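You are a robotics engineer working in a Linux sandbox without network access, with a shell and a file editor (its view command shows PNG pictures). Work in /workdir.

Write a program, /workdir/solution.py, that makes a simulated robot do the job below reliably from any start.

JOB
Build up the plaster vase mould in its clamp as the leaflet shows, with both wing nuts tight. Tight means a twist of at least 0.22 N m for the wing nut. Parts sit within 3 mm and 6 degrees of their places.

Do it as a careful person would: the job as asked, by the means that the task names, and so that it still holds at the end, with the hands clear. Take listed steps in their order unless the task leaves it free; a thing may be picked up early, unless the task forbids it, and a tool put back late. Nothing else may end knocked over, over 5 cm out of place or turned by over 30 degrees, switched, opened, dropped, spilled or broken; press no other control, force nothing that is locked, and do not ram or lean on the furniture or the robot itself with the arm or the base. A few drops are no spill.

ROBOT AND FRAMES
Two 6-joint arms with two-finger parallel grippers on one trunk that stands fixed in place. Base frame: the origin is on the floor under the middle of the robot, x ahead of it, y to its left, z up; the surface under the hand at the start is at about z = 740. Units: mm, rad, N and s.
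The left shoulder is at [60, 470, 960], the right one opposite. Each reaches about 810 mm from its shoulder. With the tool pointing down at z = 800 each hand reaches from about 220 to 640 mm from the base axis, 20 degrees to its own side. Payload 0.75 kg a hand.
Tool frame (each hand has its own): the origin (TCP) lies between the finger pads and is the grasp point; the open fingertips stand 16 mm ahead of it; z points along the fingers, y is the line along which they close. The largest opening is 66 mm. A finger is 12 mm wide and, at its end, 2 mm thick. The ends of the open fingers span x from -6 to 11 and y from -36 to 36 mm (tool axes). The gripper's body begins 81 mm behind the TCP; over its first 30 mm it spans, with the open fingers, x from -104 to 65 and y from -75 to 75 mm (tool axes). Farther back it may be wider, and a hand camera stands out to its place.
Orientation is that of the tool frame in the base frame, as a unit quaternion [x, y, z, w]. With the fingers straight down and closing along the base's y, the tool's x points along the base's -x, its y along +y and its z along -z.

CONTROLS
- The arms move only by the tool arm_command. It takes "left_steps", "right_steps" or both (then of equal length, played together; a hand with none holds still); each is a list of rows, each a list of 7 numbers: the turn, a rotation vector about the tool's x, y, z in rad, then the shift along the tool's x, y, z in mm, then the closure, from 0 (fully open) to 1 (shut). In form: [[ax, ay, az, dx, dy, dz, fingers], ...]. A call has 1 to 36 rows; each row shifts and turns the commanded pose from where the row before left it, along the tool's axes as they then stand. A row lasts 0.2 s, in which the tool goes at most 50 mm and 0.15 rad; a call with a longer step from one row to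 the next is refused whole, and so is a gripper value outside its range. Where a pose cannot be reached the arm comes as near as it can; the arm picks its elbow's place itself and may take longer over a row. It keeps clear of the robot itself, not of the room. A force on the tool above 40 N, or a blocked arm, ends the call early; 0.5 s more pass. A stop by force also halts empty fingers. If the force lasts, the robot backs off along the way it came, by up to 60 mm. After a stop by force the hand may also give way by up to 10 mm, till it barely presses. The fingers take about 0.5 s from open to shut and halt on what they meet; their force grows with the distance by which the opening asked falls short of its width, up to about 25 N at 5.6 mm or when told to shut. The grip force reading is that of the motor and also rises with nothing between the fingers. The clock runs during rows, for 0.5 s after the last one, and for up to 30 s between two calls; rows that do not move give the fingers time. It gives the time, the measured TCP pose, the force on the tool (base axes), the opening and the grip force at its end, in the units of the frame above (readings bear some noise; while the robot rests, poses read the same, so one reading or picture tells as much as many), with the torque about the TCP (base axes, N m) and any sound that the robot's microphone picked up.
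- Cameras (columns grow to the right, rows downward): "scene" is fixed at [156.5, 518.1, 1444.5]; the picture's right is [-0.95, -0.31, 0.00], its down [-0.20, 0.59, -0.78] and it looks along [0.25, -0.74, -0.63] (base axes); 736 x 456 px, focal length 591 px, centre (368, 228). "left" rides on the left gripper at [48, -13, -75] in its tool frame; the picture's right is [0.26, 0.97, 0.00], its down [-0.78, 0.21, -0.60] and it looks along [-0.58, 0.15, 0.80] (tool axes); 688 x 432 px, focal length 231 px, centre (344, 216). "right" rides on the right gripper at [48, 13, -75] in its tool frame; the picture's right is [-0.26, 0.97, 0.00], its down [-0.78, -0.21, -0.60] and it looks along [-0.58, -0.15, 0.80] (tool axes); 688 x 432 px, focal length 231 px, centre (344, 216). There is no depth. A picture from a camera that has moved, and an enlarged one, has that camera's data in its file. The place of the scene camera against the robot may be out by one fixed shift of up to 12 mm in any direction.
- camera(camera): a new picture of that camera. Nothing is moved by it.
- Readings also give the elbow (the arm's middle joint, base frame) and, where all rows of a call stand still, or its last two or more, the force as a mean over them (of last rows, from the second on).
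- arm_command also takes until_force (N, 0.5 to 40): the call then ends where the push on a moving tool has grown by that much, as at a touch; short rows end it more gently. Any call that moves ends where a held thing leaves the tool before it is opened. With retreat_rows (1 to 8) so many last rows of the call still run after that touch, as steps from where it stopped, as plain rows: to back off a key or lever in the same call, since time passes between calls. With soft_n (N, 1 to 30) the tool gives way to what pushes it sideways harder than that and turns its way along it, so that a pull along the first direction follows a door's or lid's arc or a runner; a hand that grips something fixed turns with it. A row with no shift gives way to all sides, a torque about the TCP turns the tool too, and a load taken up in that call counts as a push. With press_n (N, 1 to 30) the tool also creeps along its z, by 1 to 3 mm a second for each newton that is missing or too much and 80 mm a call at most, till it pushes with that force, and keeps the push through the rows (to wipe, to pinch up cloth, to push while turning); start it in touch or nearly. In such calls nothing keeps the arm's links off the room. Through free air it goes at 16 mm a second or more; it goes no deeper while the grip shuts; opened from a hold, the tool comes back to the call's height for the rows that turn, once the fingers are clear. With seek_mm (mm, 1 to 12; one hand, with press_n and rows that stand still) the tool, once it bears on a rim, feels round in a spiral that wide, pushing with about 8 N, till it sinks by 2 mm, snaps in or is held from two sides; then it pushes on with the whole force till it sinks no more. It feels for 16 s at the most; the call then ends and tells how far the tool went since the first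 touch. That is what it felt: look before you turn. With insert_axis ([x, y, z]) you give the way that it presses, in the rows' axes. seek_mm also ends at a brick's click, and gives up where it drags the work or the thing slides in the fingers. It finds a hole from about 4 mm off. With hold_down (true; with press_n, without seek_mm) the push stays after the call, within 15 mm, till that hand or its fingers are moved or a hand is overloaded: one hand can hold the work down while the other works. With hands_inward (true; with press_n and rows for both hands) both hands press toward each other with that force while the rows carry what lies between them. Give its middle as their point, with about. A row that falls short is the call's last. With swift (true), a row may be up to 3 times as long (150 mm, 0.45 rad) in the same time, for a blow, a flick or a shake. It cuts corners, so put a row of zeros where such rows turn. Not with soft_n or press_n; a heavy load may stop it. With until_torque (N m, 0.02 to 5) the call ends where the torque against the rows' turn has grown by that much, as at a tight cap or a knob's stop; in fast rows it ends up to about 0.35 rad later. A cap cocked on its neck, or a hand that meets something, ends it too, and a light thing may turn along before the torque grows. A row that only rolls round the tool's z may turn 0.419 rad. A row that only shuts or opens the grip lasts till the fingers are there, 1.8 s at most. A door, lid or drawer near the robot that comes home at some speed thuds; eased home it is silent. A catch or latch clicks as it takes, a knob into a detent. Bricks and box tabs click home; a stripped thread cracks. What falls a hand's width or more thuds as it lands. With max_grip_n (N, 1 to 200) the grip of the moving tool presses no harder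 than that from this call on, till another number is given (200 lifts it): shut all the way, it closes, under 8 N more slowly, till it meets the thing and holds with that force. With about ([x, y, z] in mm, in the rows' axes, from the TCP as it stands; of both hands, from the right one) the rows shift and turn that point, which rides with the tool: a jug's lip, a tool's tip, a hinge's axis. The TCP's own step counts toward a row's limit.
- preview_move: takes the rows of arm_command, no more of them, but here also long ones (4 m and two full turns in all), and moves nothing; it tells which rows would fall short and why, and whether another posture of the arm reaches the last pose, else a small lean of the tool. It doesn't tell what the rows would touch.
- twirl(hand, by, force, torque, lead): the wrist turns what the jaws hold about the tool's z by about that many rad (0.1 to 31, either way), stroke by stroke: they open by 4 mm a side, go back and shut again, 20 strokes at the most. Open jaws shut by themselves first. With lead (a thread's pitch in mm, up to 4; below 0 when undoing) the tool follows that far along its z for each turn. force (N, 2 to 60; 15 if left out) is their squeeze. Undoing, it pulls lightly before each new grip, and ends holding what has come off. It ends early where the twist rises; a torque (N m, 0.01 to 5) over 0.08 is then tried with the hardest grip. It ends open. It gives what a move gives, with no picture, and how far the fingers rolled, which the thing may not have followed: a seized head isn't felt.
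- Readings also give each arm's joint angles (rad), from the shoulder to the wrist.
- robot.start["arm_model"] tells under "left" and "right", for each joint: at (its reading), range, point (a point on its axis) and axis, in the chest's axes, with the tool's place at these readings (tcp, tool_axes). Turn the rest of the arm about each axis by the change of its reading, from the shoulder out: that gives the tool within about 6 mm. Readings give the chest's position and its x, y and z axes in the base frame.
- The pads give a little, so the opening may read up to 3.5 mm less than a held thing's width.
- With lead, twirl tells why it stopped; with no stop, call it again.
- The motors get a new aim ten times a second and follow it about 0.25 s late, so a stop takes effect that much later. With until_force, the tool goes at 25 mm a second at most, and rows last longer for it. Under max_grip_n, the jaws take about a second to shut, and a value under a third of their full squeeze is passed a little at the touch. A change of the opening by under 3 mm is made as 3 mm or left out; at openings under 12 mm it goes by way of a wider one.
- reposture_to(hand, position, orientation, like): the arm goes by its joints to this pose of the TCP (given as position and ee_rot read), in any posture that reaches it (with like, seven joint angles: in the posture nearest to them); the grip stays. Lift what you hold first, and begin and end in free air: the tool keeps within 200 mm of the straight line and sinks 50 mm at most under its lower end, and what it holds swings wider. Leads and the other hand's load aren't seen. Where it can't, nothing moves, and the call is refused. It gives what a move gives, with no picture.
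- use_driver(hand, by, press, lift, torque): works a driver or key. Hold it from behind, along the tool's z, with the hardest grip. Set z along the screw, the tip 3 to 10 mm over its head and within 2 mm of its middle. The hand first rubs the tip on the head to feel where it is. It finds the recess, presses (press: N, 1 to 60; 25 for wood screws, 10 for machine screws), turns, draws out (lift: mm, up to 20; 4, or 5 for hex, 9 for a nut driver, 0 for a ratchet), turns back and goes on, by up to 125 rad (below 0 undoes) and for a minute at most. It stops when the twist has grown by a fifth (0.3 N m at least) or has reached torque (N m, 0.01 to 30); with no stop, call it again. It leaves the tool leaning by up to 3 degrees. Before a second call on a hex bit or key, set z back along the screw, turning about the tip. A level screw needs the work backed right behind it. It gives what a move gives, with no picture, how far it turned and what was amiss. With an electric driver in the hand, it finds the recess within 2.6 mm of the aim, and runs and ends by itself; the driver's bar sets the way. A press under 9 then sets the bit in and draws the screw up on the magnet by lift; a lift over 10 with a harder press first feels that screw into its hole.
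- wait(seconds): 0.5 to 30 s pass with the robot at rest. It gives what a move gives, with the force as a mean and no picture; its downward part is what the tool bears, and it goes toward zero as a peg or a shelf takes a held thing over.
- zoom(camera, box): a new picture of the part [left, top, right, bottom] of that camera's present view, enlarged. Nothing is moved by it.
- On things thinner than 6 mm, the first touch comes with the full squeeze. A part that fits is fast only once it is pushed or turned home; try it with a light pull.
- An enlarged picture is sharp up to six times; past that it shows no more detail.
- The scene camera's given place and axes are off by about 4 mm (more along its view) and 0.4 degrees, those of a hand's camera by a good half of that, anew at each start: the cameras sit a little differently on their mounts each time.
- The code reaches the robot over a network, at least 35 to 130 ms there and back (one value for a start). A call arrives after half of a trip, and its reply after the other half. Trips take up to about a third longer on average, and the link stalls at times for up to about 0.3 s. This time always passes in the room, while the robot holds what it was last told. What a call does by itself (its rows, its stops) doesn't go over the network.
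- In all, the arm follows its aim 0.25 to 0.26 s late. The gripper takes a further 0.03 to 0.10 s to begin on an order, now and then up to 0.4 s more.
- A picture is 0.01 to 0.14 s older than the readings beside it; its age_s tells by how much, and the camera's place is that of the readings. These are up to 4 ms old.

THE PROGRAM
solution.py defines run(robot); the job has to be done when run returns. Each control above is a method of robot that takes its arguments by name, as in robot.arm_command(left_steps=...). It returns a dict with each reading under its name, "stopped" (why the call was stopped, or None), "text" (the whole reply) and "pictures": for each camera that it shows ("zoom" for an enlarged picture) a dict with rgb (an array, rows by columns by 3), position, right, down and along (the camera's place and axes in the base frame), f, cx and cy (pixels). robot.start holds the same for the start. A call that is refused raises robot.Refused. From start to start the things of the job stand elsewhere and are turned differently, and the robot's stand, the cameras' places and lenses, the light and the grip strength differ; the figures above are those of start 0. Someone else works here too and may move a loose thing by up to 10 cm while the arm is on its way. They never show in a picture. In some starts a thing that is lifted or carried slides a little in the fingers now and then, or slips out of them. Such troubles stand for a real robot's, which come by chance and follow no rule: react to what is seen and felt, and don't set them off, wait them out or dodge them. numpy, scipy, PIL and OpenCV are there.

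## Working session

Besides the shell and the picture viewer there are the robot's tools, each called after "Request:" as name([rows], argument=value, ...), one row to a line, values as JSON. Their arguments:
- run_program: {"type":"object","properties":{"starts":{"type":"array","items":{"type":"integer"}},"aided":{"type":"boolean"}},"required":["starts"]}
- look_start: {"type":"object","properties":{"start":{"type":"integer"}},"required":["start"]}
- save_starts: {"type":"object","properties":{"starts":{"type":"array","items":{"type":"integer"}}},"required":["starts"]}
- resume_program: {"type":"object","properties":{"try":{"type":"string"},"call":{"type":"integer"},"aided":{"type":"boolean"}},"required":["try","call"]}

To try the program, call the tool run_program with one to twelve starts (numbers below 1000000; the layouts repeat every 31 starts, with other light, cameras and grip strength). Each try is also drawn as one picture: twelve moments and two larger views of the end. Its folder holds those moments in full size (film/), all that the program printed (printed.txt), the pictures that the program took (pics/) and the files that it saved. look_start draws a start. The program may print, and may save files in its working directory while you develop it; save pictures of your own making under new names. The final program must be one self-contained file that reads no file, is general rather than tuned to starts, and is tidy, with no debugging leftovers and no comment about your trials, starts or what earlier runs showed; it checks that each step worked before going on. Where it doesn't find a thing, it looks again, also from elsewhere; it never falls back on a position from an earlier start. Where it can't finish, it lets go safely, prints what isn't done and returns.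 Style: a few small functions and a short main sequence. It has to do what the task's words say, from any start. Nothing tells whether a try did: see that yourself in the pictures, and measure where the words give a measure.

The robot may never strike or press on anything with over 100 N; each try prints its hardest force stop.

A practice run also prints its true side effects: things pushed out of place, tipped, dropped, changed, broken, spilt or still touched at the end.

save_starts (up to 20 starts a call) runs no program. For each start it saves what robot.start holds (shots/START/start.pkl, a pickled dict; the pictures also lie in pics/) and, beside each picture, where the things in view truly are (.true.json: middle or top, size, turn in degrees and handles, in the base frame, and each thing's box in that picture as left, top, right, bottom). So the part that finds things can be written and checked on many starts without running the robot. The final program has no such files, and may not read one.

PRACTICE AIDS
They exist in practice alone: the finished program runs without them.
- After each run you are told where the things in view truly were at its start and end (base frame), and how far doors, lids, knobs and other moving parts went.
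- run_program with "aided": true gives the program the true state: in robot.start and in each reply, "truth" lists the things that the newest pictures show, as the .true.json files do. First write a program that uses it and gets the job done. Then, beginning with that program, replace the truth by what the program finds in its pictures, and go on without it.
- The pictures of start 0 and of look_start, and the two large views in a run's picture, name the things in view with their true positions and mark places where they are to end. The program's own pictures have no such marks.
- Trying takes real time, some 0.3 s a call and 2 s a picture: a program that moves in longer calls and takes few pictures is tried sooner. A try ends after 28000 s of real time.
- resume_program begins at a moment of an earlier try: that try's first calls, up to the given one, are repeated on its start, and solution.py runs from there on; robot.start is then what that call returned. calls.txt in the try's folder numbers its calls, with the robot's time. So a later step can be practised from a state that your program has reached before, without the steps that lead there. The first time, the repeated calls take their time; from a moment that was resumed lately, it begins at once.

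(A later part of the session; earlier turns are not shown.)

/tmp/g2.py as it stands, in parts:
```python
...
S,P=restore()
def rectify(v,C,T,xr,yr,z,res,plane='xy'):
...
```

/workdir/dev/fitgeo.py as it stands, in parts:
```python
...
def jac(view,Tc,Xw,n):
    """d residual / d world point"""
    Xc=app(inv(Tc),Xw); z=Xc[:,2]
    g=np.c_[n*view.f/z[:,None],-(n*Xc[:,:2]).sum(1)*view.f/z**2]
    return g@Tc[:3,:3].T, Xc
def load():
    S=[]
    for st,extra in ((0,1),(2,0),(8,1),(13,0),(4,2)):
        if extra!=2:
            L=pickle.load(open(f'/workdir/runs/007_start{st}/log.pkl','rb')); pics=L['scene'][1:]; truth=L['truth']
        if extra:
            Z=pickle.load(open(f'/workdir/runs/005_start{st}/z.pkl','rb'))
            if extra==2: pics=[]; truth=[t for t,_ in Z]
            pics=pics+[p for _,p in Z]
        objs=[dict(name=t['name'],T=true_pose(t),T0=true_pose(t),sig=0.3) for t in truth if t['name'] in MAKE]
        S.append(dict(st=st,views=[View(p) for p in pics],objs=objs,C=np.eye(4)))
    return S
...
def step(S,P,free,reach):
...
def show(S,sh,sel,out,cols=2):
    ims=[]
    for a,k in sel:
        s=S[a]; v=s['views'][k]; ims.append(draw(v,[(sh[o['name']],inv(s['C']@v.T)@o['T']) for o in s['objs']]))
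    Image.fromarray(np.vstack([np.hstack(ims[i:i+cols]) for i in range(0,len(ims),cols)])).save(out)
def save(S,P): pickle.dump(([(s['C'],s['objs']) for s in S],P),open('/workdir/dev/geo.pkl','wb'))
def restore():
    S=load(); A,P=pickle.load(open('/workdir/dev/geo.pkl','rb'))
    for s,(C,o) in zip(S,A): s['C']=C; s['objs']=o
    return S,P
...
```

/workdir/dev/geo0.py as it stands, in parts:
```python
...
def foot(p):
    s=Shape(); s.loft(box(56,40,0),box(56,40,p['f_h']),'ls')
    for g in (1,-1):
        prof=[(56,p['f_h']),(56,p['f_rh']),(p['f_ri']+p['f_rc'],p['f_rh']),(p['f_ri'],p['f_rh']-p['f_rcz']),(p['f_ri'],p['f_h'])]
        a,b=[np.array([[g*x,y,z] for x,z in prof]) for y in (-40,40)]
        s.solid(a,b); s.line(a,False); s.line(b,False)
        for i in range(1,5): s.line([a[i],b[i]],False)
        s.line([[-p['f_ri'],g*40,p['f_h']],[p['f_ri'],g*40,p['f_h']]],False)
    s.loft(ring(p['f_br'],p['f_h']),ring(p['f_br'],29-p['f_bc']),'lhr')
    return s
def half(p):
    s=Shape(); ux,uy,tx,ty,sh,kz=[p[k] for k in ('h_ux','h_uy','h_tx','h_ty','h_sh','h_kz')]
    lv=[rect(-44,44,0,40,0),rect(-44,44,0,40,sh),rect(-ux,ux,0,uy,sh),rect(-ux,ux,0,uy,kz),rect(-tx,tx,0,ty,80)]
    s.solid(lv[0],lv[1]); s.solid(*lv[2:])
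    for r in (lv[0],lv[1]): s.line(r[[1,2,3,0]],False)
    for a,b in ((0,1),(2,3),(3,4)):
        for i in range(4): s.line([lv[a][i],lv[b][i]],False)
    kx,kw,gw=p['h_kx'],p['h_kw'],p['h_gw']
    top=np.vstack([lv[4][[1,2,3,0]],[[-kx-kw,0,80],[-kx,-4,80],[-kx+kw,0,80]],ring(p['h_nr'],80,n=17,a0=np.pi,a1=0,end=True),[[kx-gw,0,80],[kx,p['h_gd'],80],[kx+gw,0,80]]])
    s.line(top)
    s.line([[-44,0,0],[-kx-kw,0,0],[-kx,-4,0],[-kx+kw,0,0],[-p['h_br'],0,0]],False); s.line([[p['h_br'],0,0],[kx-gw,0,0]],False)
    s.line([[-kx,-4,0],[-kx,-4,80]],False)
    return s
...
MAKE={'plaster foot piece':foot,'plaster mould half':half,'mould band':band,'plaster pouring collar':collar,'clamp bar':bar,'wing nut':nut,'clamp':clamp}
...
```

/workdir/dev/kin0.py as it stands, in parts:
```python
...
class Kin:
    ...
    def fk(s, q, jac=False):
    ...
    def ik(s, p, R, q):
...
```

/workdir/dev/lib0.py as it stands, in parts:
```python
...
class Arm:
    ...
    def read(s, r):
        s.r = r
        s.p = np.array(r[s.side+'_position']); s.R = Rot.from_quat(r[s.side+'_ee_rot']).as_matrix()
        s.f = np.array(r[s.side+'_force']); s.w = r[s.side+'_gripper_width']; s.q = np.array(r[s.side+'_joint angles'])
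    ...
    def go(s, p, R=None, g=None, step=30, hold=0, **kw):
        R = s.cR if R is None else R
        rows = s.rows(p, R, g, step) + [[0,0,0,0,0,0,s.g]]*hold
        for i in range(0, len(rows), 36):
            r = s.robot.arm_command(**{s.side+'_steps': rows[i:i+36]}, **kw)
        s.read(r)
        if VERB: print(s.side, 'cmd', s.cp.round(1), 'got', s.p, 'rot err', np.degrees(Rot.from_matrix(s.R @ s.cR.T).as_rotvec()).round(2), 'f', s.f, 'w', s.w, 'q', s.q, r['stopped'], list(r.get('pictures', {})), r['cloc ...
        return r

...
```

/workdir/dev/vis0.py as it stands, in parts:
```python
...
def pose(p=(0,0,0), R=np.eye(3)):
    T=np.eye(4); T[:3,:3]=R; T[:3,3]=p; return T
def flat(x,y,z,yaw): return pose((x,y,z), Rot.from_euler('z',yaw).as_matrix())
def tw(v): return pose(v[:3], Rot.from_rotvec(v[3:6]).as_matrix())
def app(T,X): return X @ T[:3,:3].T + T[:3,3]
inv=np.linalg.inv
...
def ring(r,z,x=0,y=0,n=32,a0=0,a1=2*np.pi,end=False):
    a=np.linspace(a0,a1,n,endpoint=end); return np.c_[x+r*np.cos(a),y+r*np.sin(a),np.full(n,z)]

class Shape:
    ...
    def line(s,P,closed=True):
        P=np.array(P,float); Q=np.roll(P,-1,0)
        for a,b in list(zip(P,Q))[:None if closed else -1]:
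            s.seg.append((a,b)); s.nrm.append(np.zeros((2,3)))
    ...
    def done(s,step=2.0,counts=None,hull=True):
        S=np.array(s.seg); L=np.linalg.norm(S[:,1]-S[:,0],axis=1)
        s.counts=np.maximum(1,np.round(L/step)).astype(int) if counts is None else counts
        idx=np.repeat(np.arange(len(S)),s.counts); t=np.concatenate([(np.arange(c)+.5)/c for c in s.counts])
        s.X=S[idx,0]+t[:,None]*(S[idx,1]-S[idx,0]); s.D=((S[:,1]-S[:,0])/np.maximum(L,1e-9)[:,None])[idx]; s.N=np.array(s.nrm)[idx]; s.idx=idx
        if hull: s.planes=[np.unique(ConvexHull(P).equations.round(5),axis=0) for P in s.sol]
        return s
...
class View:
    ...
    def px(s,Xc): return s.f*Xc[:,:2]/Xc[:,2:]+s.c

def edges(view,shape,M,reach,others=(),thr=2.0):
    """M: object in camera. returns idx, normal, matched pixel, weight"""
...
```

View /tmp/a.png

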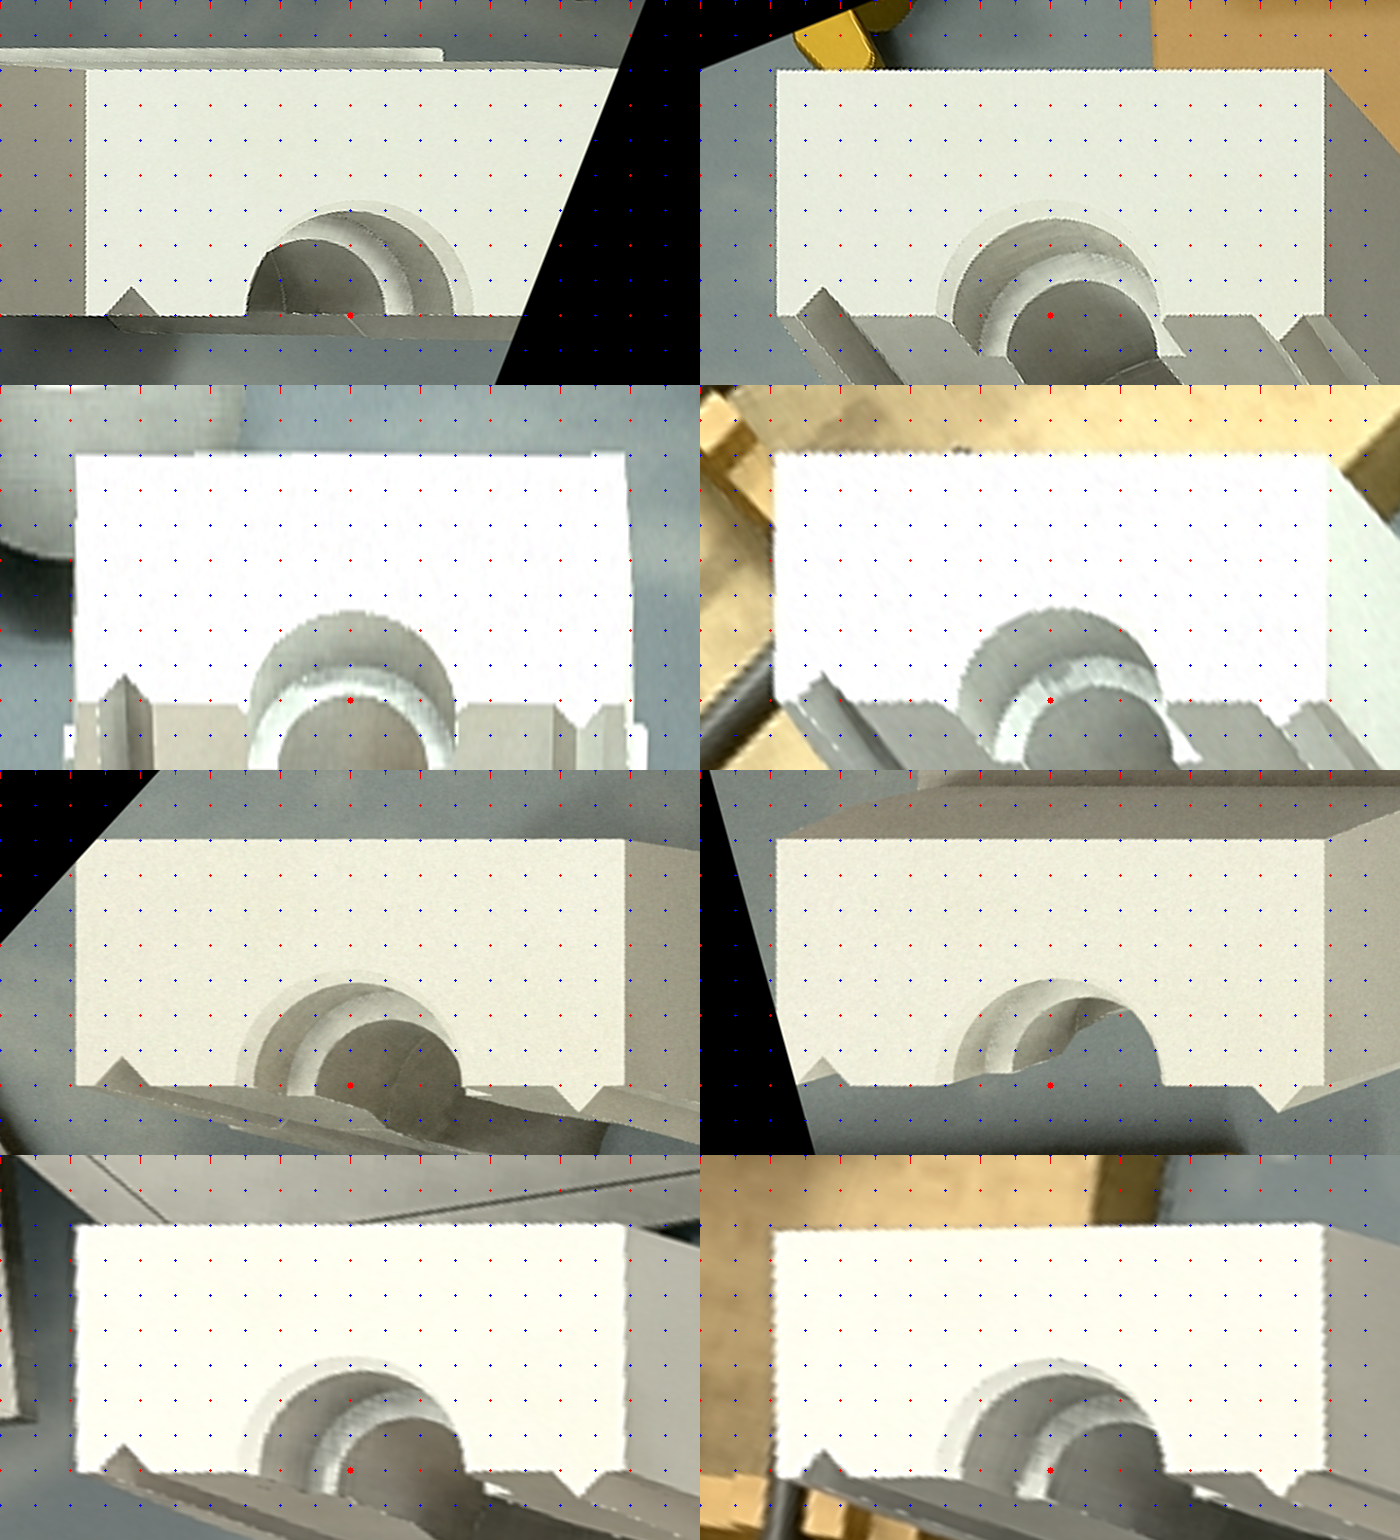

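```bash
cd /workdir/dev; python3 - <<'EOF'
s=open('geo0.py').read()
a=s.index("    kx,kw,gw=p['h_kx']"); b=s.index("    return s\ndef band")
s=s[:a]+"""    top=np.vstack([lv[4][[1,2,3,0]],[[-36.5,0,80],[-32.5,4,80],[-28.5,0,80]],ring(p['h_nr'],79,n=17,a0=np.pi,a1=0,end=True),[[28.8,0,80],[32.5,-3.7,80],[36.2,0,80]]])
    s.line(top)
    s.line([[44,0,0],[36.2,0,0],[32.5,-3.7,0],[28.8,0,0],[p['h_br'],0,0]],False); s.line([[-p['h_br'],0,0],[-28.5,0,0]],False)
    s.line([[32.5,-3.7,0],[32.5,-3.7,80]],False)
"""+s[b:]
open('geo0.py','w').write(s)
EOF
cat > /tmp/g3.py <<'EOF'
import sys; sys.path.insert(0,'/workdir/dev'); sys.path.insert(0,'/tmp')
from g2 import *
ims=[]
for s in S:
    for o in s['objs']:
        if o['name']!='wing nut': continue
        best=min(s['views'],key=lambda v: np.abs(v.px(app(inv(s['C']@v.T)@o['T'],np.array([[0,0,10.]])))-[368,228]).max()-v.f/5)
        if best.f>3000: ims.append(rectify(best,s['C'],o['T'],(-25,25),(-6,26),2.0,14,'xz'))
ims=ims[:4]
A=np.vstack([np.hstack(ims[i:i+2]) for i in range(0,4,2)])
s=S[4]; o=[o for o in s['objs'] if o['name']=='plaster foot piece'][0]
B=rectify(s['views'][0],s['C'],o['T'],(20,70),(-3,33),-40.0,14,'xz')
Cc=rectify(s['views'][0],s['C'],o['T'],(-70,-20),(-3,33),-40.0,14,'xz')
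s=S[0]; T=flat(441.3,-130,740,np.pi/2)
D=rectify(s['views'][0],s['C'],T,(-115,115),(-75,75),18.0,3,'xy')
s=S[4]; T=flat(440,-31,740,np.pi/2)
E=rectify(s['views'][1],s['C'],T@flat(0,0,0,np.pi/2),(-25,25),(100,175),82,6,'xz')
F=np.zeros((450,1400,3),np.uint8); F[:,:690]=D; F[:,700:1000]=E
Image.fromarray(np.vstack([A,np.hstack([B,Cc]),F])).save('/tmp/a.png')
EOF
python3 /tmp/g3.py
```

```text
(no output)
```

View /tmp/a.png

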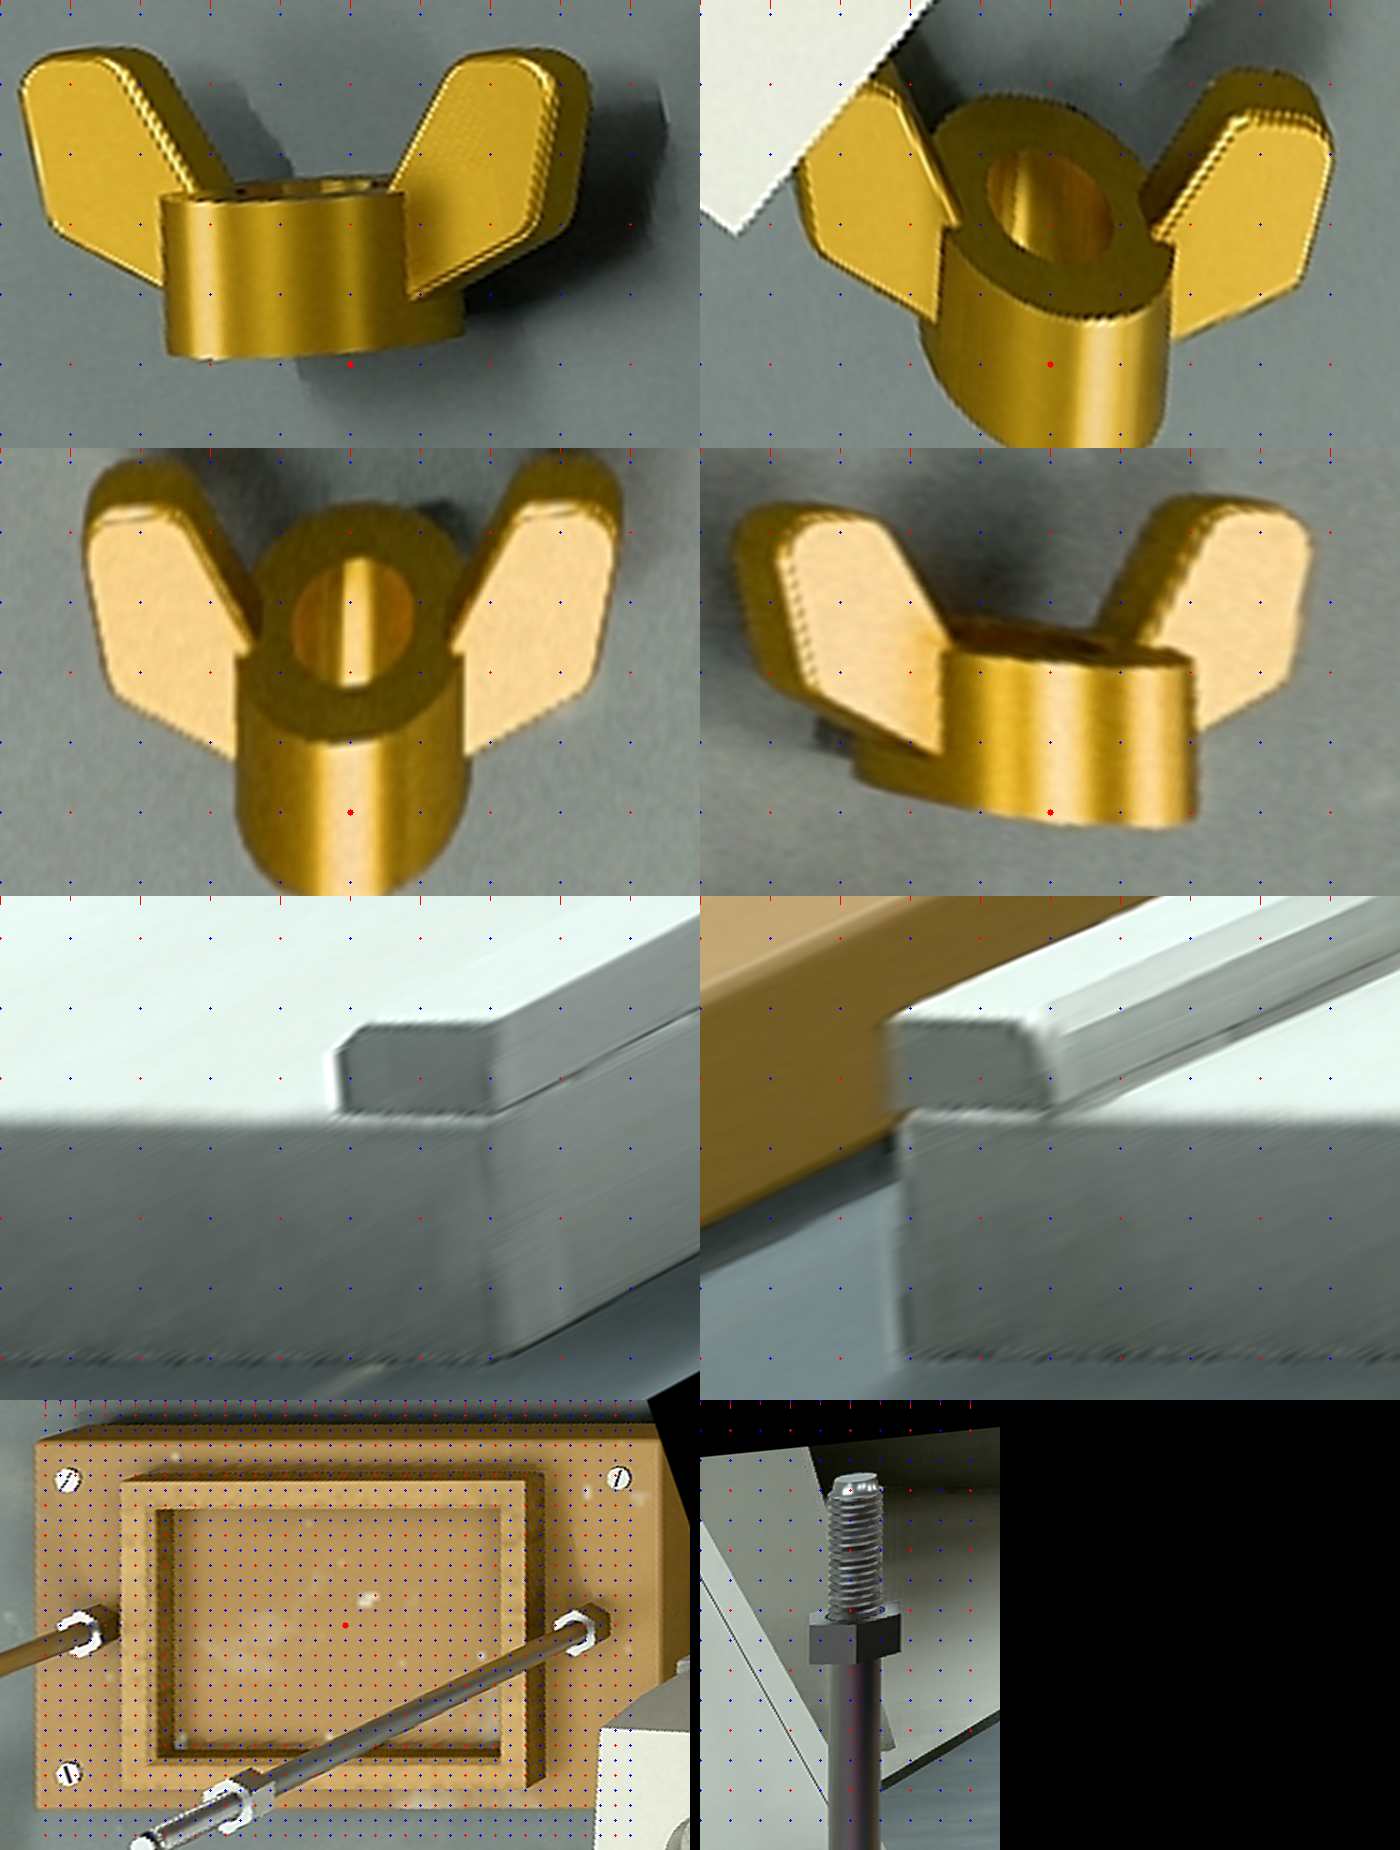

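```bash
cd /workdir/dev; cat > /tmp/g4.py <<'EOF'
import sys; sys.path.insert(0,'/workdir/dev')
from fitgeo import *
S,P=restore()
P.update(f_h=17.7,f_ri=45,f_rh=24,f_rc=1.7,f_rcz=1.7,h_nr=15.3,h_br=18.5,c_rs=14.5,b_w=3.5,b_lw=6,
 k_x=104,k_y=61,k_h=18,k_ox=67,k_oy=51,k_fh=26,k_ix=58,k_iy=42,k_rx=82,k_rr=4,k_top=162,k_n0=132.5,k_n1=139,k_nr=7.5,k_sx=92,k_sy=49,k_sr=4.2,k_n2=24.5,
 n_r=8.3,n_h=11,n_hr=4.2,n_t=2.2,n_x1=7.5,n_z1=3.8,n_x2=17.3,n_z2=8.5,n_x3=19.3,n_z3=18.5,n_x4=17.5,n_z4=20.8,n_x5=13,n_z5=20.8,n_x6=7,n_z6=11.5)
for s,c in zip(S,((441.3,-130),(439.8,-31),(489.5,-79.5),(439.7,-31.2),(440,-31))):
    T=flat(*c,740,np.pi/2); s['objs'].append(dict(name='clamp',T=T,T0=T,sig=3))
    for o in s['objs']:
        if o['name']=='mould band': o['T']=o['T0']; o['sig']=.05
        if o['name']=='clamp bar': o['T']=o['T0']
for r in (3,3): step(S,P,[],r)
for s in S:
    for o in s['objs']: o['sig']=3 if o['name']=='clamp' else .5
free=[k for k in P if k not in('c_rs','c_rb','h_br')]
for r in (2,1.5,1.5,1,1): sh=step(S,P,free,r)
print({k:round(float(P[k]),2) for k in free})
save(S,P)
for s in S:
    print(s['st'],[(o['T'][:3,3],np.degrees(Rot.from_matrix(o['T'][:3,:3]).as_euler('xyz'))) for o in s['objs'] if o['name'] in('clamp',)], [(o['T'][2,3]-740,np.degrees(np.arcsin(o['T'][2,:3]))) for o in s['objs'] if o['name'] in('wing nut',)])
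show(S,sh,[(4,4),(4,3),(0,0),(1,0)],'/tmp/a.png')
EOF
time python3 /tmp/g4.py
```

```text
3 64899 0.4809081955302712
3 66476 0.4262133182199654
2 65547 0.31798444010147064
1.5 65263 0.21696362734593988
1.5 65643 0.20931877957756684
1 62913 0.16457156343791865
1 63198 0.16119368129084555
{'f_h': 17.32, 'f_ri': 44.68, 'f_rh': 24.45, 'f_rc': 2.02, 'f_rcz': 1.97, 'f_br': 18.02, 'f_bc': 1.94, 'h_sh': 44.41, 'h_ux': 41.14, 'h_uy': 37.18, 'h_kz': 61.5, 'h_tx': 39.2, 'h_ty': 35.2, 'h_nr': 12.25, 'h_kx': 32.98, 'h_kw': 2.58, 'h_gw': 3.33, 'h_gd': 2.7, 'b_y': 41.47, 'b_x': 45.58, 'b_w': 3.15, 'b_lw': 5.74, 'c_z': 4.41, 'c_ri': 19.0, 'c_r': 26.99, 'r_hx': 82.01, 'r_hr': 4.99, 'r_cr': 13.94, 'k_x': 104.14, 'k_y': 61.67, 'k_h': 17.53, 'k_ox': 66.89, 'k_oy': 50.96, 'k_fh': 25.62, 'k_ix': 58.78, 'k_iy': 42.98, 'k_rx': 82.03, 'k_rr': 3.76, 'k_top': 161.23, 'k_n0': 132.04, 'k_n1': 138.64, 'k_nr': 7.42, 'k_sx': 92.23, 'k_sy': 49.13, 'k_sr': 3.77, 'k_n2': 24.09, 'n_r': 8.45, 'n_h': 10.99, 'n_hr': 4.42, 'n_t': 1.82, 'n_x1': 7.56, 'n_z1': 2.99, 'n_x2': 17.29, 'n_z2': 8.26, 'n_x3': 19.11, 'n_z3': 18.07, 'n_x4': 17.57, 'n_z4': 20.62, 'n_x5': 12.3, 'n_z5': 20.32, 'n_x6': 7.25, 'n_z6': 11.61}
0 [(array([ 440.33, -130.15,  740.  ]), array([ 0.  ,  0.  , 90.04]))] [(np.float64(8.272210548757585), array([-2.96, 84.99, -4.04])), (np.float64(8.495916078942969), array([ 0.35, 89.65, -0.08]))]
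2 [(array([440.06, -29.88, 740.  ]), array([ 0.,  0., 90.]))] [(np.float64(8.467415014021299), array([ 0.21, 89.68,  0.25])), (np.float64(8.493438236647535), array([-0.73, 88.95, -0.76]))]
8 [(array([489.93, -80.02, 740.  ]), array([ 0.  , -0.  , 90.03]))] [(np.float64(8.47788311902525), array([ 0.31, 89.66,  0.12])), (np.float64(8.529182382692511), array([-0.49, 89.45,  0.24]))]
13 [(array([439.92, -30.3 , 740.  ]), array([ 0.  , -0.  , 89.89]))] [(np.float64(8.421861015869581), array([-0.04, 89.75,  0.24])), (np.float64(8.458631926619432), array([-0.31, 89.53, -0.35]))]
4 [(array([440.27, -29.99, 740.  ]), array([ 0.  ,  0.  , 89.97]))] [(np.float64(8.399026449157759), array([ 1.63, 87.97, -1.21])), (np.float64(8.530641308440408), array([-0.04, 89.82,  0.17]))]
real	1m52.014s
user	3m19.655s
sys	0m2.802s
```

View /tmp/a.png

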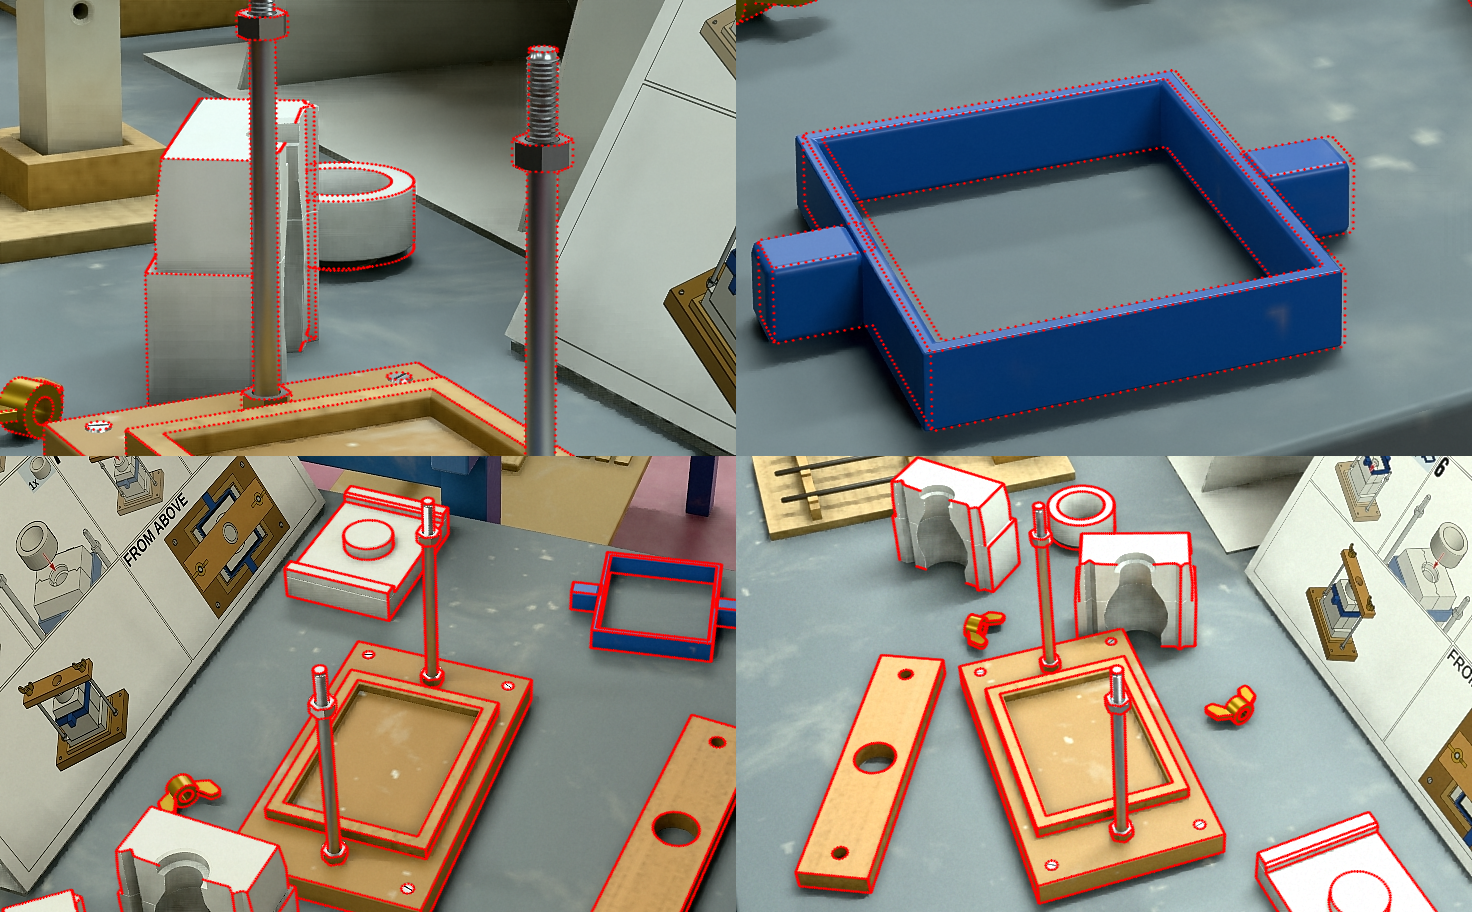

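```bash
cd /workdir/dev; cat > /tmp/h1.py <<'EOF'
import sys; sys.path.insert(0,'/workdir/dev')
from fitgeo import *
A,P=pickle.load(open('/workdir/dev/geo.pkl','rb')); P['h_nr']=15.3
sh={k:f(P).done(3) for k,f in MAKE.items()}
F=np.zeros((432,688),np.uint8)
cv2.fillPoly(F,[np.array([(272,185),(277,200),(240,395),(225,420),(225,432),(0,432),(0,280),(100,272)]),np.array([(418,148),(548,158),(688,145),(688,432),(570,432),(560,395),(420,185)])],1)
F=cv2.dilate(F,np.ones((25,25),np.uint8))
out=[]; ims=[]
for (C,objs),st in zip(A,(0,2,8,13)):
    L=pickle.load(open(f'/workdir/runs/007_start{st}/log.pkl','rb'))
    for side,cp,cR,r in L['hand']:
        v=View(r['pictures'][side]); v.free=(F if side=='right' else F[:,::-1])==0
        g=cv2.GaussianBlur(v.img,(0,0),1.5); gx=cv2.Sobel(g,cv2.CV_32F,1,0); gy=cv2.Sobel(g,cv2.CV_32F,0,1)
        X=[];N=[]
        for o in objs:
            M=inv(v.T)@o['T']; i,n,_,_=edges(v,sh[o['name']],M,3); X.append(app(M,sh[o['name']].X[i])); N.append(n)
        X=np.vstack(X)[::3]; N=np.vstack(N)[::3]
        def score(e):
            u=v.px(app(tw(e),X)).astype(int); ok=(u[:,0]>0)&(u[:,0]<688)&(u[:,1]>0)&(u[:,1]<432); u=u[ok]; n=N[ok]
            a=np.linalg.norm(gx[u[:,1],u[:,0]]*n[:,:1]+gy[u[:,1],u[:,0]]*n[:,1:],axis=1); b=np.linalg.norm(gx[u[:,1],u[:,0]]*n[:,1:]-gy[u[:,1],u[:,0]]*n[:,:1],axis=1)
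            return (np.clip(a-b,0,50)*v.free[u[:,1],u[:,0]]).sum()
        cand=sorted([(score(np.r_[0,0,0,a,b,c]),a,b,c) for a in np.arange(-.13,.131,.013) for b in np.arange(-.13,.131,.013) for c in np.arange(-.09,.091,.03)])[::-1]
        res=[]
        for c in cand[:3]:
            Tc=v.T@inv(tw(np.r_[0,0,0,c[1:]]))
            for reach in (10,8,6,5,4,3,2,2):
                H=np.diag([1e-2]*3+[100]*3); b=np.zeros(6); good=0; tot=0
                for o in objs:
                    k=o['name']; M=inv(Tc)@o['T']
                    i,nn,u,w=edges(v,sh[k],M,reach)
                    if len(i)<5: continue
                    Xw=app(o['T'],sh[k].X[i]); g,Xc=jac(v,Tc,Xw,nn); rr=((u-v.px(Xc))*nn).sum(1)
                    good+=((abs(rr)<.7)&(w>0)).sum(); tot+=len(i)
                    w=w/(1+(rr/(reach*.4))**2)**2
                    J=-np.c_[g,np.cross(Xw-Tc[:3,3],g)]; H+=J.T@(J*w[:,None]); b+=J.T@(w*rr)
                d=np.linalg.solve(H,b); Tc=pose(Tc[:3,3]+d[:3],Rot.from_rotvec(d[3:]).as_matrix()@Tc[:3,:3])
            res.append((good/max(tot,1),tot,Tc,H))
            if res[-1][0]>.6: break
        q,tot,Tc,H=max(res,key=lambda x:x[0])
        print(st,side,round(q,2),tot,np.array(r[side+'_position']),'dp',Tc[:3,3]-v.T[:3,3],'dr',np.degrees(Rot.from_matrix(Tc[:3,:3]@v.T[:3,:3].T).as_rotvec()))
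        rr={k:x for k,x in r.items() if k!='pictures'}
        out.append(dict(st=st,side=side,q=q,tot=tot,Tc=Tc,Tr=v.T,r=rr,cp=cp,cR=cR,H=H,start=L['start']))
pickle.dump(out,open('/workdir/dev/hand.pkl','wb'))
EOF
export OMP_NUM_THREADS=1 OPENBLAS_NUM_THREADS=1; time python3 /tmp/h1.py | awk 'NR<=28 || NR>100'
```

```text
Traceback (most recent call last):
  File "/tmp/h1.py", line 40, in <module>
    print(st,side,round(q,2),tot,np.array(r[side+'_position']),'dp',Tc[:3,3]-v.T[:3,3],'dr',np.degrees(Rot.from_matrix(Tc[:3,:3]@v.T[:3,:3].T).as_rotvec()))
                                          ~^^^^^^^^^^^^^^^^^^
KeyError: 'right_position'

real	0m3.435s
user	0m2.760s
sys	0m0.557s
```

```bash
cd /workdir/dev; sed -i "s/np.array(r\[side+'_position'\])/v.T[:3,3]/" /tmp/h1.py; export OMP_NUM_THREADS=1 OPENBLAS_NUM_THREADS=1; time python3 /tmp/h1.py | awk 'NR<=28 || NR>100'; python3 - <<'EOF'
import pickle, numpy as np
from vis0 import *
np.set_printoptions(precision=4,suppress=True,linewidth=200)
for s in range(5):
    st=pickle.load(open(f'/workdir/shots/{s}/start.pkl','rb'))
    for side in ('left','right'):
        v=View(st['pictures'][side]); T=pose(st[side+'_position'],Rot.from_quat(st[side+'_ee_rot']).as_matrix())
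        M=inv(T)@v.T; print(side,M[:3,3],Rot.from_matrix(M[:3,:3]).as_rotvec(),v.f)
EOF
```

```text
0 right 0.76 1599 [ 378.9 -184.9 1053.4] dp [0.42 2.9  3.13] dr [-3.63 -3.03  1.2 ]
0 right 0.73 1141 [ 284.1 -173.8 1052.7] dp [-0.59  0.64 -3.09] dr [-2.77 -2.76  1.82]
0 right 0.7 1309 [ 432.5 -123.4 1048.2] dp [-0.25  5.76 -2.39] dr [-3.6  -2.14  0.43]
0 right 0.71 1567 [ 409.8  -83.  1053.5] dp [ -3.72   5.11 -10.75] dr [-4.48 -1.06 -0.78]
0 right 0.75 1136 [ 338.5 -345.2 1036.1] dp [1.29 0.64 1.43] dr [-3.86 -1.5   1.99]
0 right 0.73 1259 [ 350.4 -392.4 1056.4] dp [-4.88  6.56 -5.64] dr [-3.62  0.67  2.39]
0 right 0.75 818 [ 219.4 -333.2  980.8] dp [-0.53 -0.81 -0.96] dr [-3.18 -1.4   2.76]
0 right 0.81 1062 [ 359.9 -187.  1044.8] dp [-1.39  3.35 -0.15] dr [-2.69 -2.79  2.15]
0 right 0.7 1827 [ 186.9 -167.8  970.5] dp [0.4  0.32 0.27] dr [-1.44 -2.61  3.15]
0 right 0.74 1072 [ 452.6 -220.9 1078.8] dp [-1.44  3.8  -0.61] dr [-3.16 -2.15  1.46]
0 right 0.72 1741 [ 272.  -284.6 1021.7] dp [ 1.74 -0.68  0.71] dr [-3.22 -2.34  2.26]
0 right 0.75 1275 [ 326.1 -126.6 1008. ] dp [0.06 3.26 1.33] dr [-2.02 -2.82  2.36]
0 right 0.74 1096 [ 243.  -154.6 1005.5] dp [-0.4   2.23  0.42] dr [-1.61 -3.12  2.72]
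0 right 0.77 1108 [ 254.7 -171.3 1021.3] dp [-0.16  3.03  1.02] dr [-1.75 -3.13  2.67]
0 left 0.76 2133 [ 359.6   32.  1078. ] dp [-6.13 -3.99 -6.28] dr [ 3.62 -3.04 -0.31]
0 left 0.66 1334 [ 362.3   28.2 1048.2] dp [-3.06 -6.02 -3.66] dr [ 3.38 -3.57 -1.64]
0 left 0.83 893 [ 253.5   26.  1056.5] dp [-3.08 -4.76 -5.47] dr [ 2.96 -4.18 -2.94]
0 left 0.82 1300 [ 340.8   68.1 1043. ] dp [-2.73 -6.52 -3.66] dr [ 3.75 -3.75 -2.56]
0 left 0.65 1453 [ 366.1   59.2 1093.7] dp [-4.68 -3.62 -4.98] dr [ 2.77 -3.45 -1.1 ]
0 left 0.54 1389 [ 365.6   36.7 1089.1] dp [ -6.7   -0.08 -11.83] dr [ 3.   -2.49 -0.5 ]
0 left 0.79 727 [ 271.5  109.3 1062.3] dp [-1.78 -4.74 -4.7 ] dr [ 3.41 -3.76 -3.26]
0 left 0.79 697 [ 301.7   80.3 1073.5] dp [-1.95 -5.58 -4.91] dr [ 3.66 -3.64 -2.84]
0 left 0.79 1030 [ 368.6  192.8 1032.5] dp [-0.32 -4.67 -1.41] dr [ 4.38 -2.72 -3.59]
0 left 0.78 879 [ 383.9  172.2 1083.5] dp [-1.1  -6.7  -1.49] dr [ 4.34 -2.76 -2.36]
0 left 0.53 865 [ 447.1  143.6 1074.6] dp [  0.22 -16.83   1.67] dr [ 5.84 -0.4   0.29]
0 left 0.81 704 [ 279.4  -32.  1102.9] dp [-0.82 -5.55 -3.01] dr [ 2.64 -3.88 -1.49]
0 left 0.8 566 [ 386.   215.6 1071.6] dp [-2.12 -6.37 -1.3 ] dr [ 4.62 -2.59 -2.8 ]
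0 left 0.52 709 [ 434.9  149.9 1085.6] dp [-10.38  -9.01  -3.19] dr [ 5.9  -1.53 -0.39]
13 left 0.82 1430 [ 383.3   53.  1063.7] dp [-4.52 -8.25  0.2 ] dr [-0.36 -2.86  1.33]
13 left 0.88 886 [ 318.2   26.9 1078.2] dp [-3.56 -5.81  3.68] dr [-0.78 -2.59  1.09]
13 left 0.87 930 [ 295.1   21.9 1077.4] dp [-6.42 -4.58  5.51] dr [-1.1  -2.14  0.85]
13 left 0.85 1516 [ 429.1  171.7 1076. ] dp [-5.45 -8.13  1.68] dr [-0.15 -2.72  1.25]
13 left 0.8 2061 [ 289.1   15.5 1078.7] dp [-8.04 -8.87  2.78] dr [-1.73 -2.75  1.64]
13 left 0.79 1721 [ 337.7   62.6 1060.1] dp [-6.89 -8.53  0.02] dr [-0.85 -2.87  1.29]
13 left 0.79 1394 [ 410.8  111.2 1079.5] dp [-4.52 -8.35  2.13] dr [-0.52 -3.61  1.7 ]
13 left 0.63 1022 [ 374.9  164.4 1047.8] dp [ -6.83   3.47 -12.47] dr [ 0.23 -0.47  0.66]
13 left 0.82 1171 [ 301.8   58.3 1083.2] dp [-5.04 -6.39  2.12] dr [-0.87 -2.94  0.9 ]
13 left 0.78 2109 [ 268.6   31.8 1073.6] dp [-7.98 -8.66  1.94] dr [-1.58 -2.33  1.18]
13 left 0.85 981 [ 405.1   21.  1083.7] dp [-3.66 -4.66  3.36] dr [-0.74 -2.63  1.36]
13 left 0.83 1168 [ 429.    53.7 1105.7] dp [-2.88 -6.44  7.5 ] dr [-1.03 -3.59  2.11]
left [ 46.8774 -12.039  -75.2026] [-0.5454 -0.4191  1.2635] 231.3
right [ 47.5963  12.5902 -74.4781] [-0.4484 -0.5826  1.761 ] 231.3
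left [ 47.7212 -13.2478 -74.6507] [-0.5451 -0.4169  1.2658] 231.3
right [ 47.8957  12.4043 -74.3208] [-0.448  -0.5814  1.7605] 231.3
left [ 47.0951 -13.3383 -74.8548] [-0.546  -0.4171  1.263 ] 231.3
right [ 47.5683  12.6518 -74.1515] [-0.4478 -0.5819  1.7597] 231.3
left [ 47.0755 -13.4906 -75.2357] [-0.5457 -0.4188  1.2636] 231.3
right [ 47.7693  12.5489 -74.1965] [-0.4501 -0.5822  1.7601] 231.3
left [ 47.8458 -13.588  -75.0867] [-0.5422 -0.4187  1.2633] 231.3
right [ 47.5471  12.4548 -74.4443] [-0.4473 -0.5826  1.7588] 231.3
real	3m32.258s
user	3m30.999s
sys	0m1.129s
```

```bash
cd /workdir/dev; cat > /tmp/h2.py <<'EOF'
import sys; sys.path.insert(0,'/workdir/dev')
from vis0 import *
exec(open('/workdir/dev/kin0.py').read())
np.set_printoptions(precision=1,suppress=True,linewidth=200)
D=pickle.load(open('/workdir/dev/hand.pkl','rb'))
for st in (0,2,8,13):
  s0=pickle.load(open(f'/workdir/shots/{st}/start.pkl','rb'))
  for side in ('right','left'):
    d=[x for x in D if x['st']==st and x['side']==side and x['q']>.72]
    K=Kin(d[0]['start'],side)
    Tt=pose(*K.fk(K.at)); X=inv(Tt)@View(s0['pictures'][side]).T
    for x in d:
        T=x['Tr']@inv(X); q0=K.at.copy(); q0[5]-=np.arctan2(-T[1,0],-T[0,0])*(1 if side=='left' else 1); x['j']=K.ik(T[:3,3],T[:3,:3],q0)
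    def model(p,q):
        _,_,J=K.fk(q,True); Tq=pose(*K.fk(q))
        g=J[2]/500
        g[4]=J[2,4]/200
        return tw(p[15:21])@pose(*K.fk(q+p[:6]+np.r_[0,p[12]*g[1],p[13]*g[2],0,p[14]*g[4],0]))@tw(p[6:12])@X
    def resid(p,sig):
        r=[]
        for x in d:
            T=model(p,x['j']); r.append(np.r_[x['Tc'][:3,3]-T[:3,3],Rot.from_matrix(x['Tc'][:3,:3]@T[:3,:3].T).as_rotvec()*300])
        return np.r_[np.ravel(r),p/sig*.5]
    for name,sig in (('off',np.r_[[.05]*6,[2]*3,[.005]*3,[1e-5]*3,[1e-3]*3,[1e-6]*3]),('off+flex',np.r_[[.05]*6,[2]*3,[.005]*3,[.03]*3,[1e-3]*3,[1e-6]*3]),('+tool',np.r_[[.05]*6,[4]*3,[.04]*3,[.03]*3,[1e-3]*3,[1e-6]*3]),('+base',np.r_[[.05]*6,[4]*3,[.04]*3,[.03]*3,[5]*3,[.01]*3])):
        o=least_squares(resid,np.zeros(21),args=(sig,),loss='soft_l1',x_scale=sig)
        r=o.fun[:len(d)*6].reshape(-1,6); p=o.x
        print(st,side,len(d),name.ljust(9),'rms',np.sqrt((r**2).mean(0)),'off',p[:6]*1e3,'tool',p[6:9],p[9:12]*1e3,'flex',p[12:15]*1e3, *(('base',p[15:18],p[18:]*1e3) if name=='+base' else ()))
EOF
export OMP_NUM_THREADS=1 OPENBLAS_NUM_THREADS=1; time python3 /tmp/h2.py
```

```text
0 right 10 off       rms [0.9 1.2 0.7 0.9 0.9 0.9] off [ 25.3   4.6  -2.2 -74.9   2.8  13. ] tool [ 0.7  0.6 -0.7] [0.  5.2 0.1] flex [ 0.  0. -0.]
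0 right 10 off+flex  rms [0.9 1.2 0.5 0.8 0.8 0.8] off [ 25.3   8.3  18.  -74.9   0.8  13.2] tool [ 0.7  0.6 -1. ] [-0.2  5.   0.1] flex [ 4.3 32.4 -9.6]
0 right 10 +tool     rms [0.9 1.2 0.5 0.8 0.8 0.8] off [ 25.2   8.4  18.2 -75.    0.6   8.2] tool [ 0.7  0.6 -1.1] [-0.3  5.1  5.2] flex [ 4.4 32.5 -9.1]
0 right 10 +base     rms [0.4 0.3 0.4 0.4 0.4 0.2] off [ 19.    1.1   9.1 -69.8  -8.5   5.9] tool [0.6 0.4 1.3] [-0.6  6.8  3.8] flex [ 7.6 -8.1  3.2] base [ 1.2 -4.8  1.3] [-7.8 -0.8  2. ]
0 left 9 off       rms [1.2 0.6 1.3 0.6 1.5 0.6] off [ 32.9  18.9 -19.2 -90.4  12.2  -8.2] tool [ 0.2 -2.5 -2.1] [1.  1.  0.1] flex [-0. -0. -0.]
0 left 9 off+flex  rms [1.  0.6 1.  0.4 1.  0.7] off [ 32.3  -5.7  -8.7 -88.7  12.6  -9.1] tool [ 0.2 -2.6 -1.5] [-0.8 -0.3  0.1] flex [-24.4  17.2 -11.9]
0 left 9 +tool     rms [1.  0.6 1.  0.4 1.  0.6] off [ 32.2  -5.9  -7.4 -88.7  11.7  -5.6] tool [ 0.2 -2.7 -1.8] [-0.7 -0.3  3.6] flex [-24.5  17.8 -11.7]
0 left 9 +base     rms [0.5 0.5 0.9 0.3 0.6 0.7] off [ 42.3 -37.8  13.  -88.7  14.6   0.8] tool [ 2.1 -2.8  3.5] [-0.4 -1.8 -0.5] flex [-29.9  27.  -20.6] base [ 0.3  7.6 -0.9] [ 8.1  7.3 -0.6]
2 right 4 off       rms [1.7 2.5 2.1 1.8 3.4 1. ] off [ 18.4  77.9 -69.4 -56.2  50.1 -36.5] tool [  4.5   3.8 -11.4] [-6.1 -6.5 -0.3] flex [-0.  0. -0.]
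2 right 4 off+flex  rms [1.3 2.4 1.9 0.8 1.1 0.9] off [ 18.6 -17.2 -54.3 -56.7  51.  -36.3] tool [  4.4   3.  -10. ] [-4.8 -6.5 -0.3] flex [ -87.5   22.8 -105.9]
2 right 4 +tool     rms [0.9 3.  1.8 0.6 0.9 0.6] off [ 21.    3.8 -80.6 -59.3  45.7 -21.5] tool [  6.9   3.6 -15.3] [ -8.6  -7.  -14. ] flex [ -81.6   -5.6 -107.8]
2 right 4 +base     rms [0.1 0.2 1.4 0.3 0.8 0.7] off [ -7.3  35.1 -51.4 -44.5  64.9 -37.4] tool [0.6 3.9 0.8] [  1.6  -7.1 -23.3] flex [-17.4   1.9 -69.6] base [-0.2 -0.3  0.2] [-10.1  -0.7  -0.8]
2 left 12 off       rms [1.9 2.1 4.1 3.7 3.4 0.9] off [ -8.4  22.6 -31.7 -21.6  51.4  30.8] tool [-3.9  1.1  2.8] [-5.  -3.2 -0.3] flex [0. 0. 0.]
2 left 12 off+flex  rms [1.9 2.2 4.1 3.7 3.4 0.9] off [ -8.3  32.9 -26.5 -21.7  50.8  30.9] tool [-3.9  1.2  2.6] [-4.9 -3.1 -0.3] flex [10.   7.7  0.4]
2 left 12 +tool     rms [1.8 2.2 4.1 3.7 3.4 0.9] off [ -8.2  32.6 -28.5 -21.6  52.8  19.1] tool [-4.   1.3  3.2] [ -5.1  -3.2 -12.1] flex [ 9.8  7.7 -0.1]
2 left 12 +base     rms [1.7 1.4 4.2 3.8 3.3 0.6] off [ 14.    0.4 -31.5 -31.   77.3  30.4] tool [-3.2  2.   0.3] [ -4.1  -3.7 -19.1] flex [ 3.6 11.7 -7.1] base [ -1.    1.7 -12.9] [ 0.7 12.1  1.5]
8 right 5 off       rms [0.6 0.6 3.  0.7 2.4 0.9] off [-26.4  11.9 -23.   42.2  52.4 -62.6] tool [ 1.6  1.1 -1.1] [-6.8  8.  -0.5] flex [0. 0. 0.]
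8 right 5 off+flex  rms [0.6 0.6 3.  0.7 1.9 0.8] off [-26.5  21.3 -10.6  42.5  54.6 -62.7] tool [ 1.6  1.3 -2.1] [-10.8   6.4  -0.5] flex [ 6.4 22.8  5.6]
8 right 5 +tool     rms [0.6 0.6 3.1 0.7 1.7 0.9] off [-26.4  24.1  -9.4  41.6  56.2 -39. ] tool [ 1.6  1.6 -2.7] [-14.2   6.6 -24.3] flex [ 7.8 25.   6.1]
8 right 5 +base     rms [0.2 0.5 3.3 0.6 1.3 0.9] off [-15.4   4.9  -9.9  42.6  62.1 -32.1] tool [2.6 1.3 1.5] [-15.7   5.8 -20.2] flex [ 4.1 17.3 -7.6] base [ 1.3 -7.9 -0.6] [-5.1  5.3  0.2]
8 left 8 off       rms [1.  1.1 1.1 0.8 1.5 0.4] off [ -9.6  29.5 -37.9  -8.5  56.9  44.1] tool [-1.3  0.8 -2.3] [-0.8 -4.1 -0.4] flex [ 0. -0. -0.]
8 left 8 off+flex  rms [0.9 1.  0.2 0.7 1.2 0.4] off [ -9.7  46.6 -79.9  -8.4  61.5  43.9] tool [-1.3  0.8 -1.8] [-0.5 -3.5 -0.4] flex [ 13.7 -56.6  10.1]
8 left 8 +tool     rms [0.9 1.  0.2 0.7 1.2 0.4] off [ -9.7  47.5 -80.2  -8.4  61.4  27.2] tool [-1.4  0.8 -2. ] [ -0.6  -3.7 -17.2] flex [ 14.1 -56.6  11. ]
8 left 8 +base     rms [1.  0.9 0.2 0.7 1.2 0.3] off [ -1.4  21.8 -53.8  -9.8  57.7  32.8] tool [-1.4  0.9 -0.5] [  1.4  -3.9 -20.6] flex [  5.7 -40.7  13.1] base [ 1.2  4.2 -1.2] [ 2.8  3.7 -1.2]Traceback (most recent call last):
  File "/tmp/h2.py", line 10, in <module>
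    K=Kin(d[0]['start'],side)
          ~^^^
IndexError: list index out of range

real	0m37.534s
user	0m37.289s
sys	0m0.200s
```

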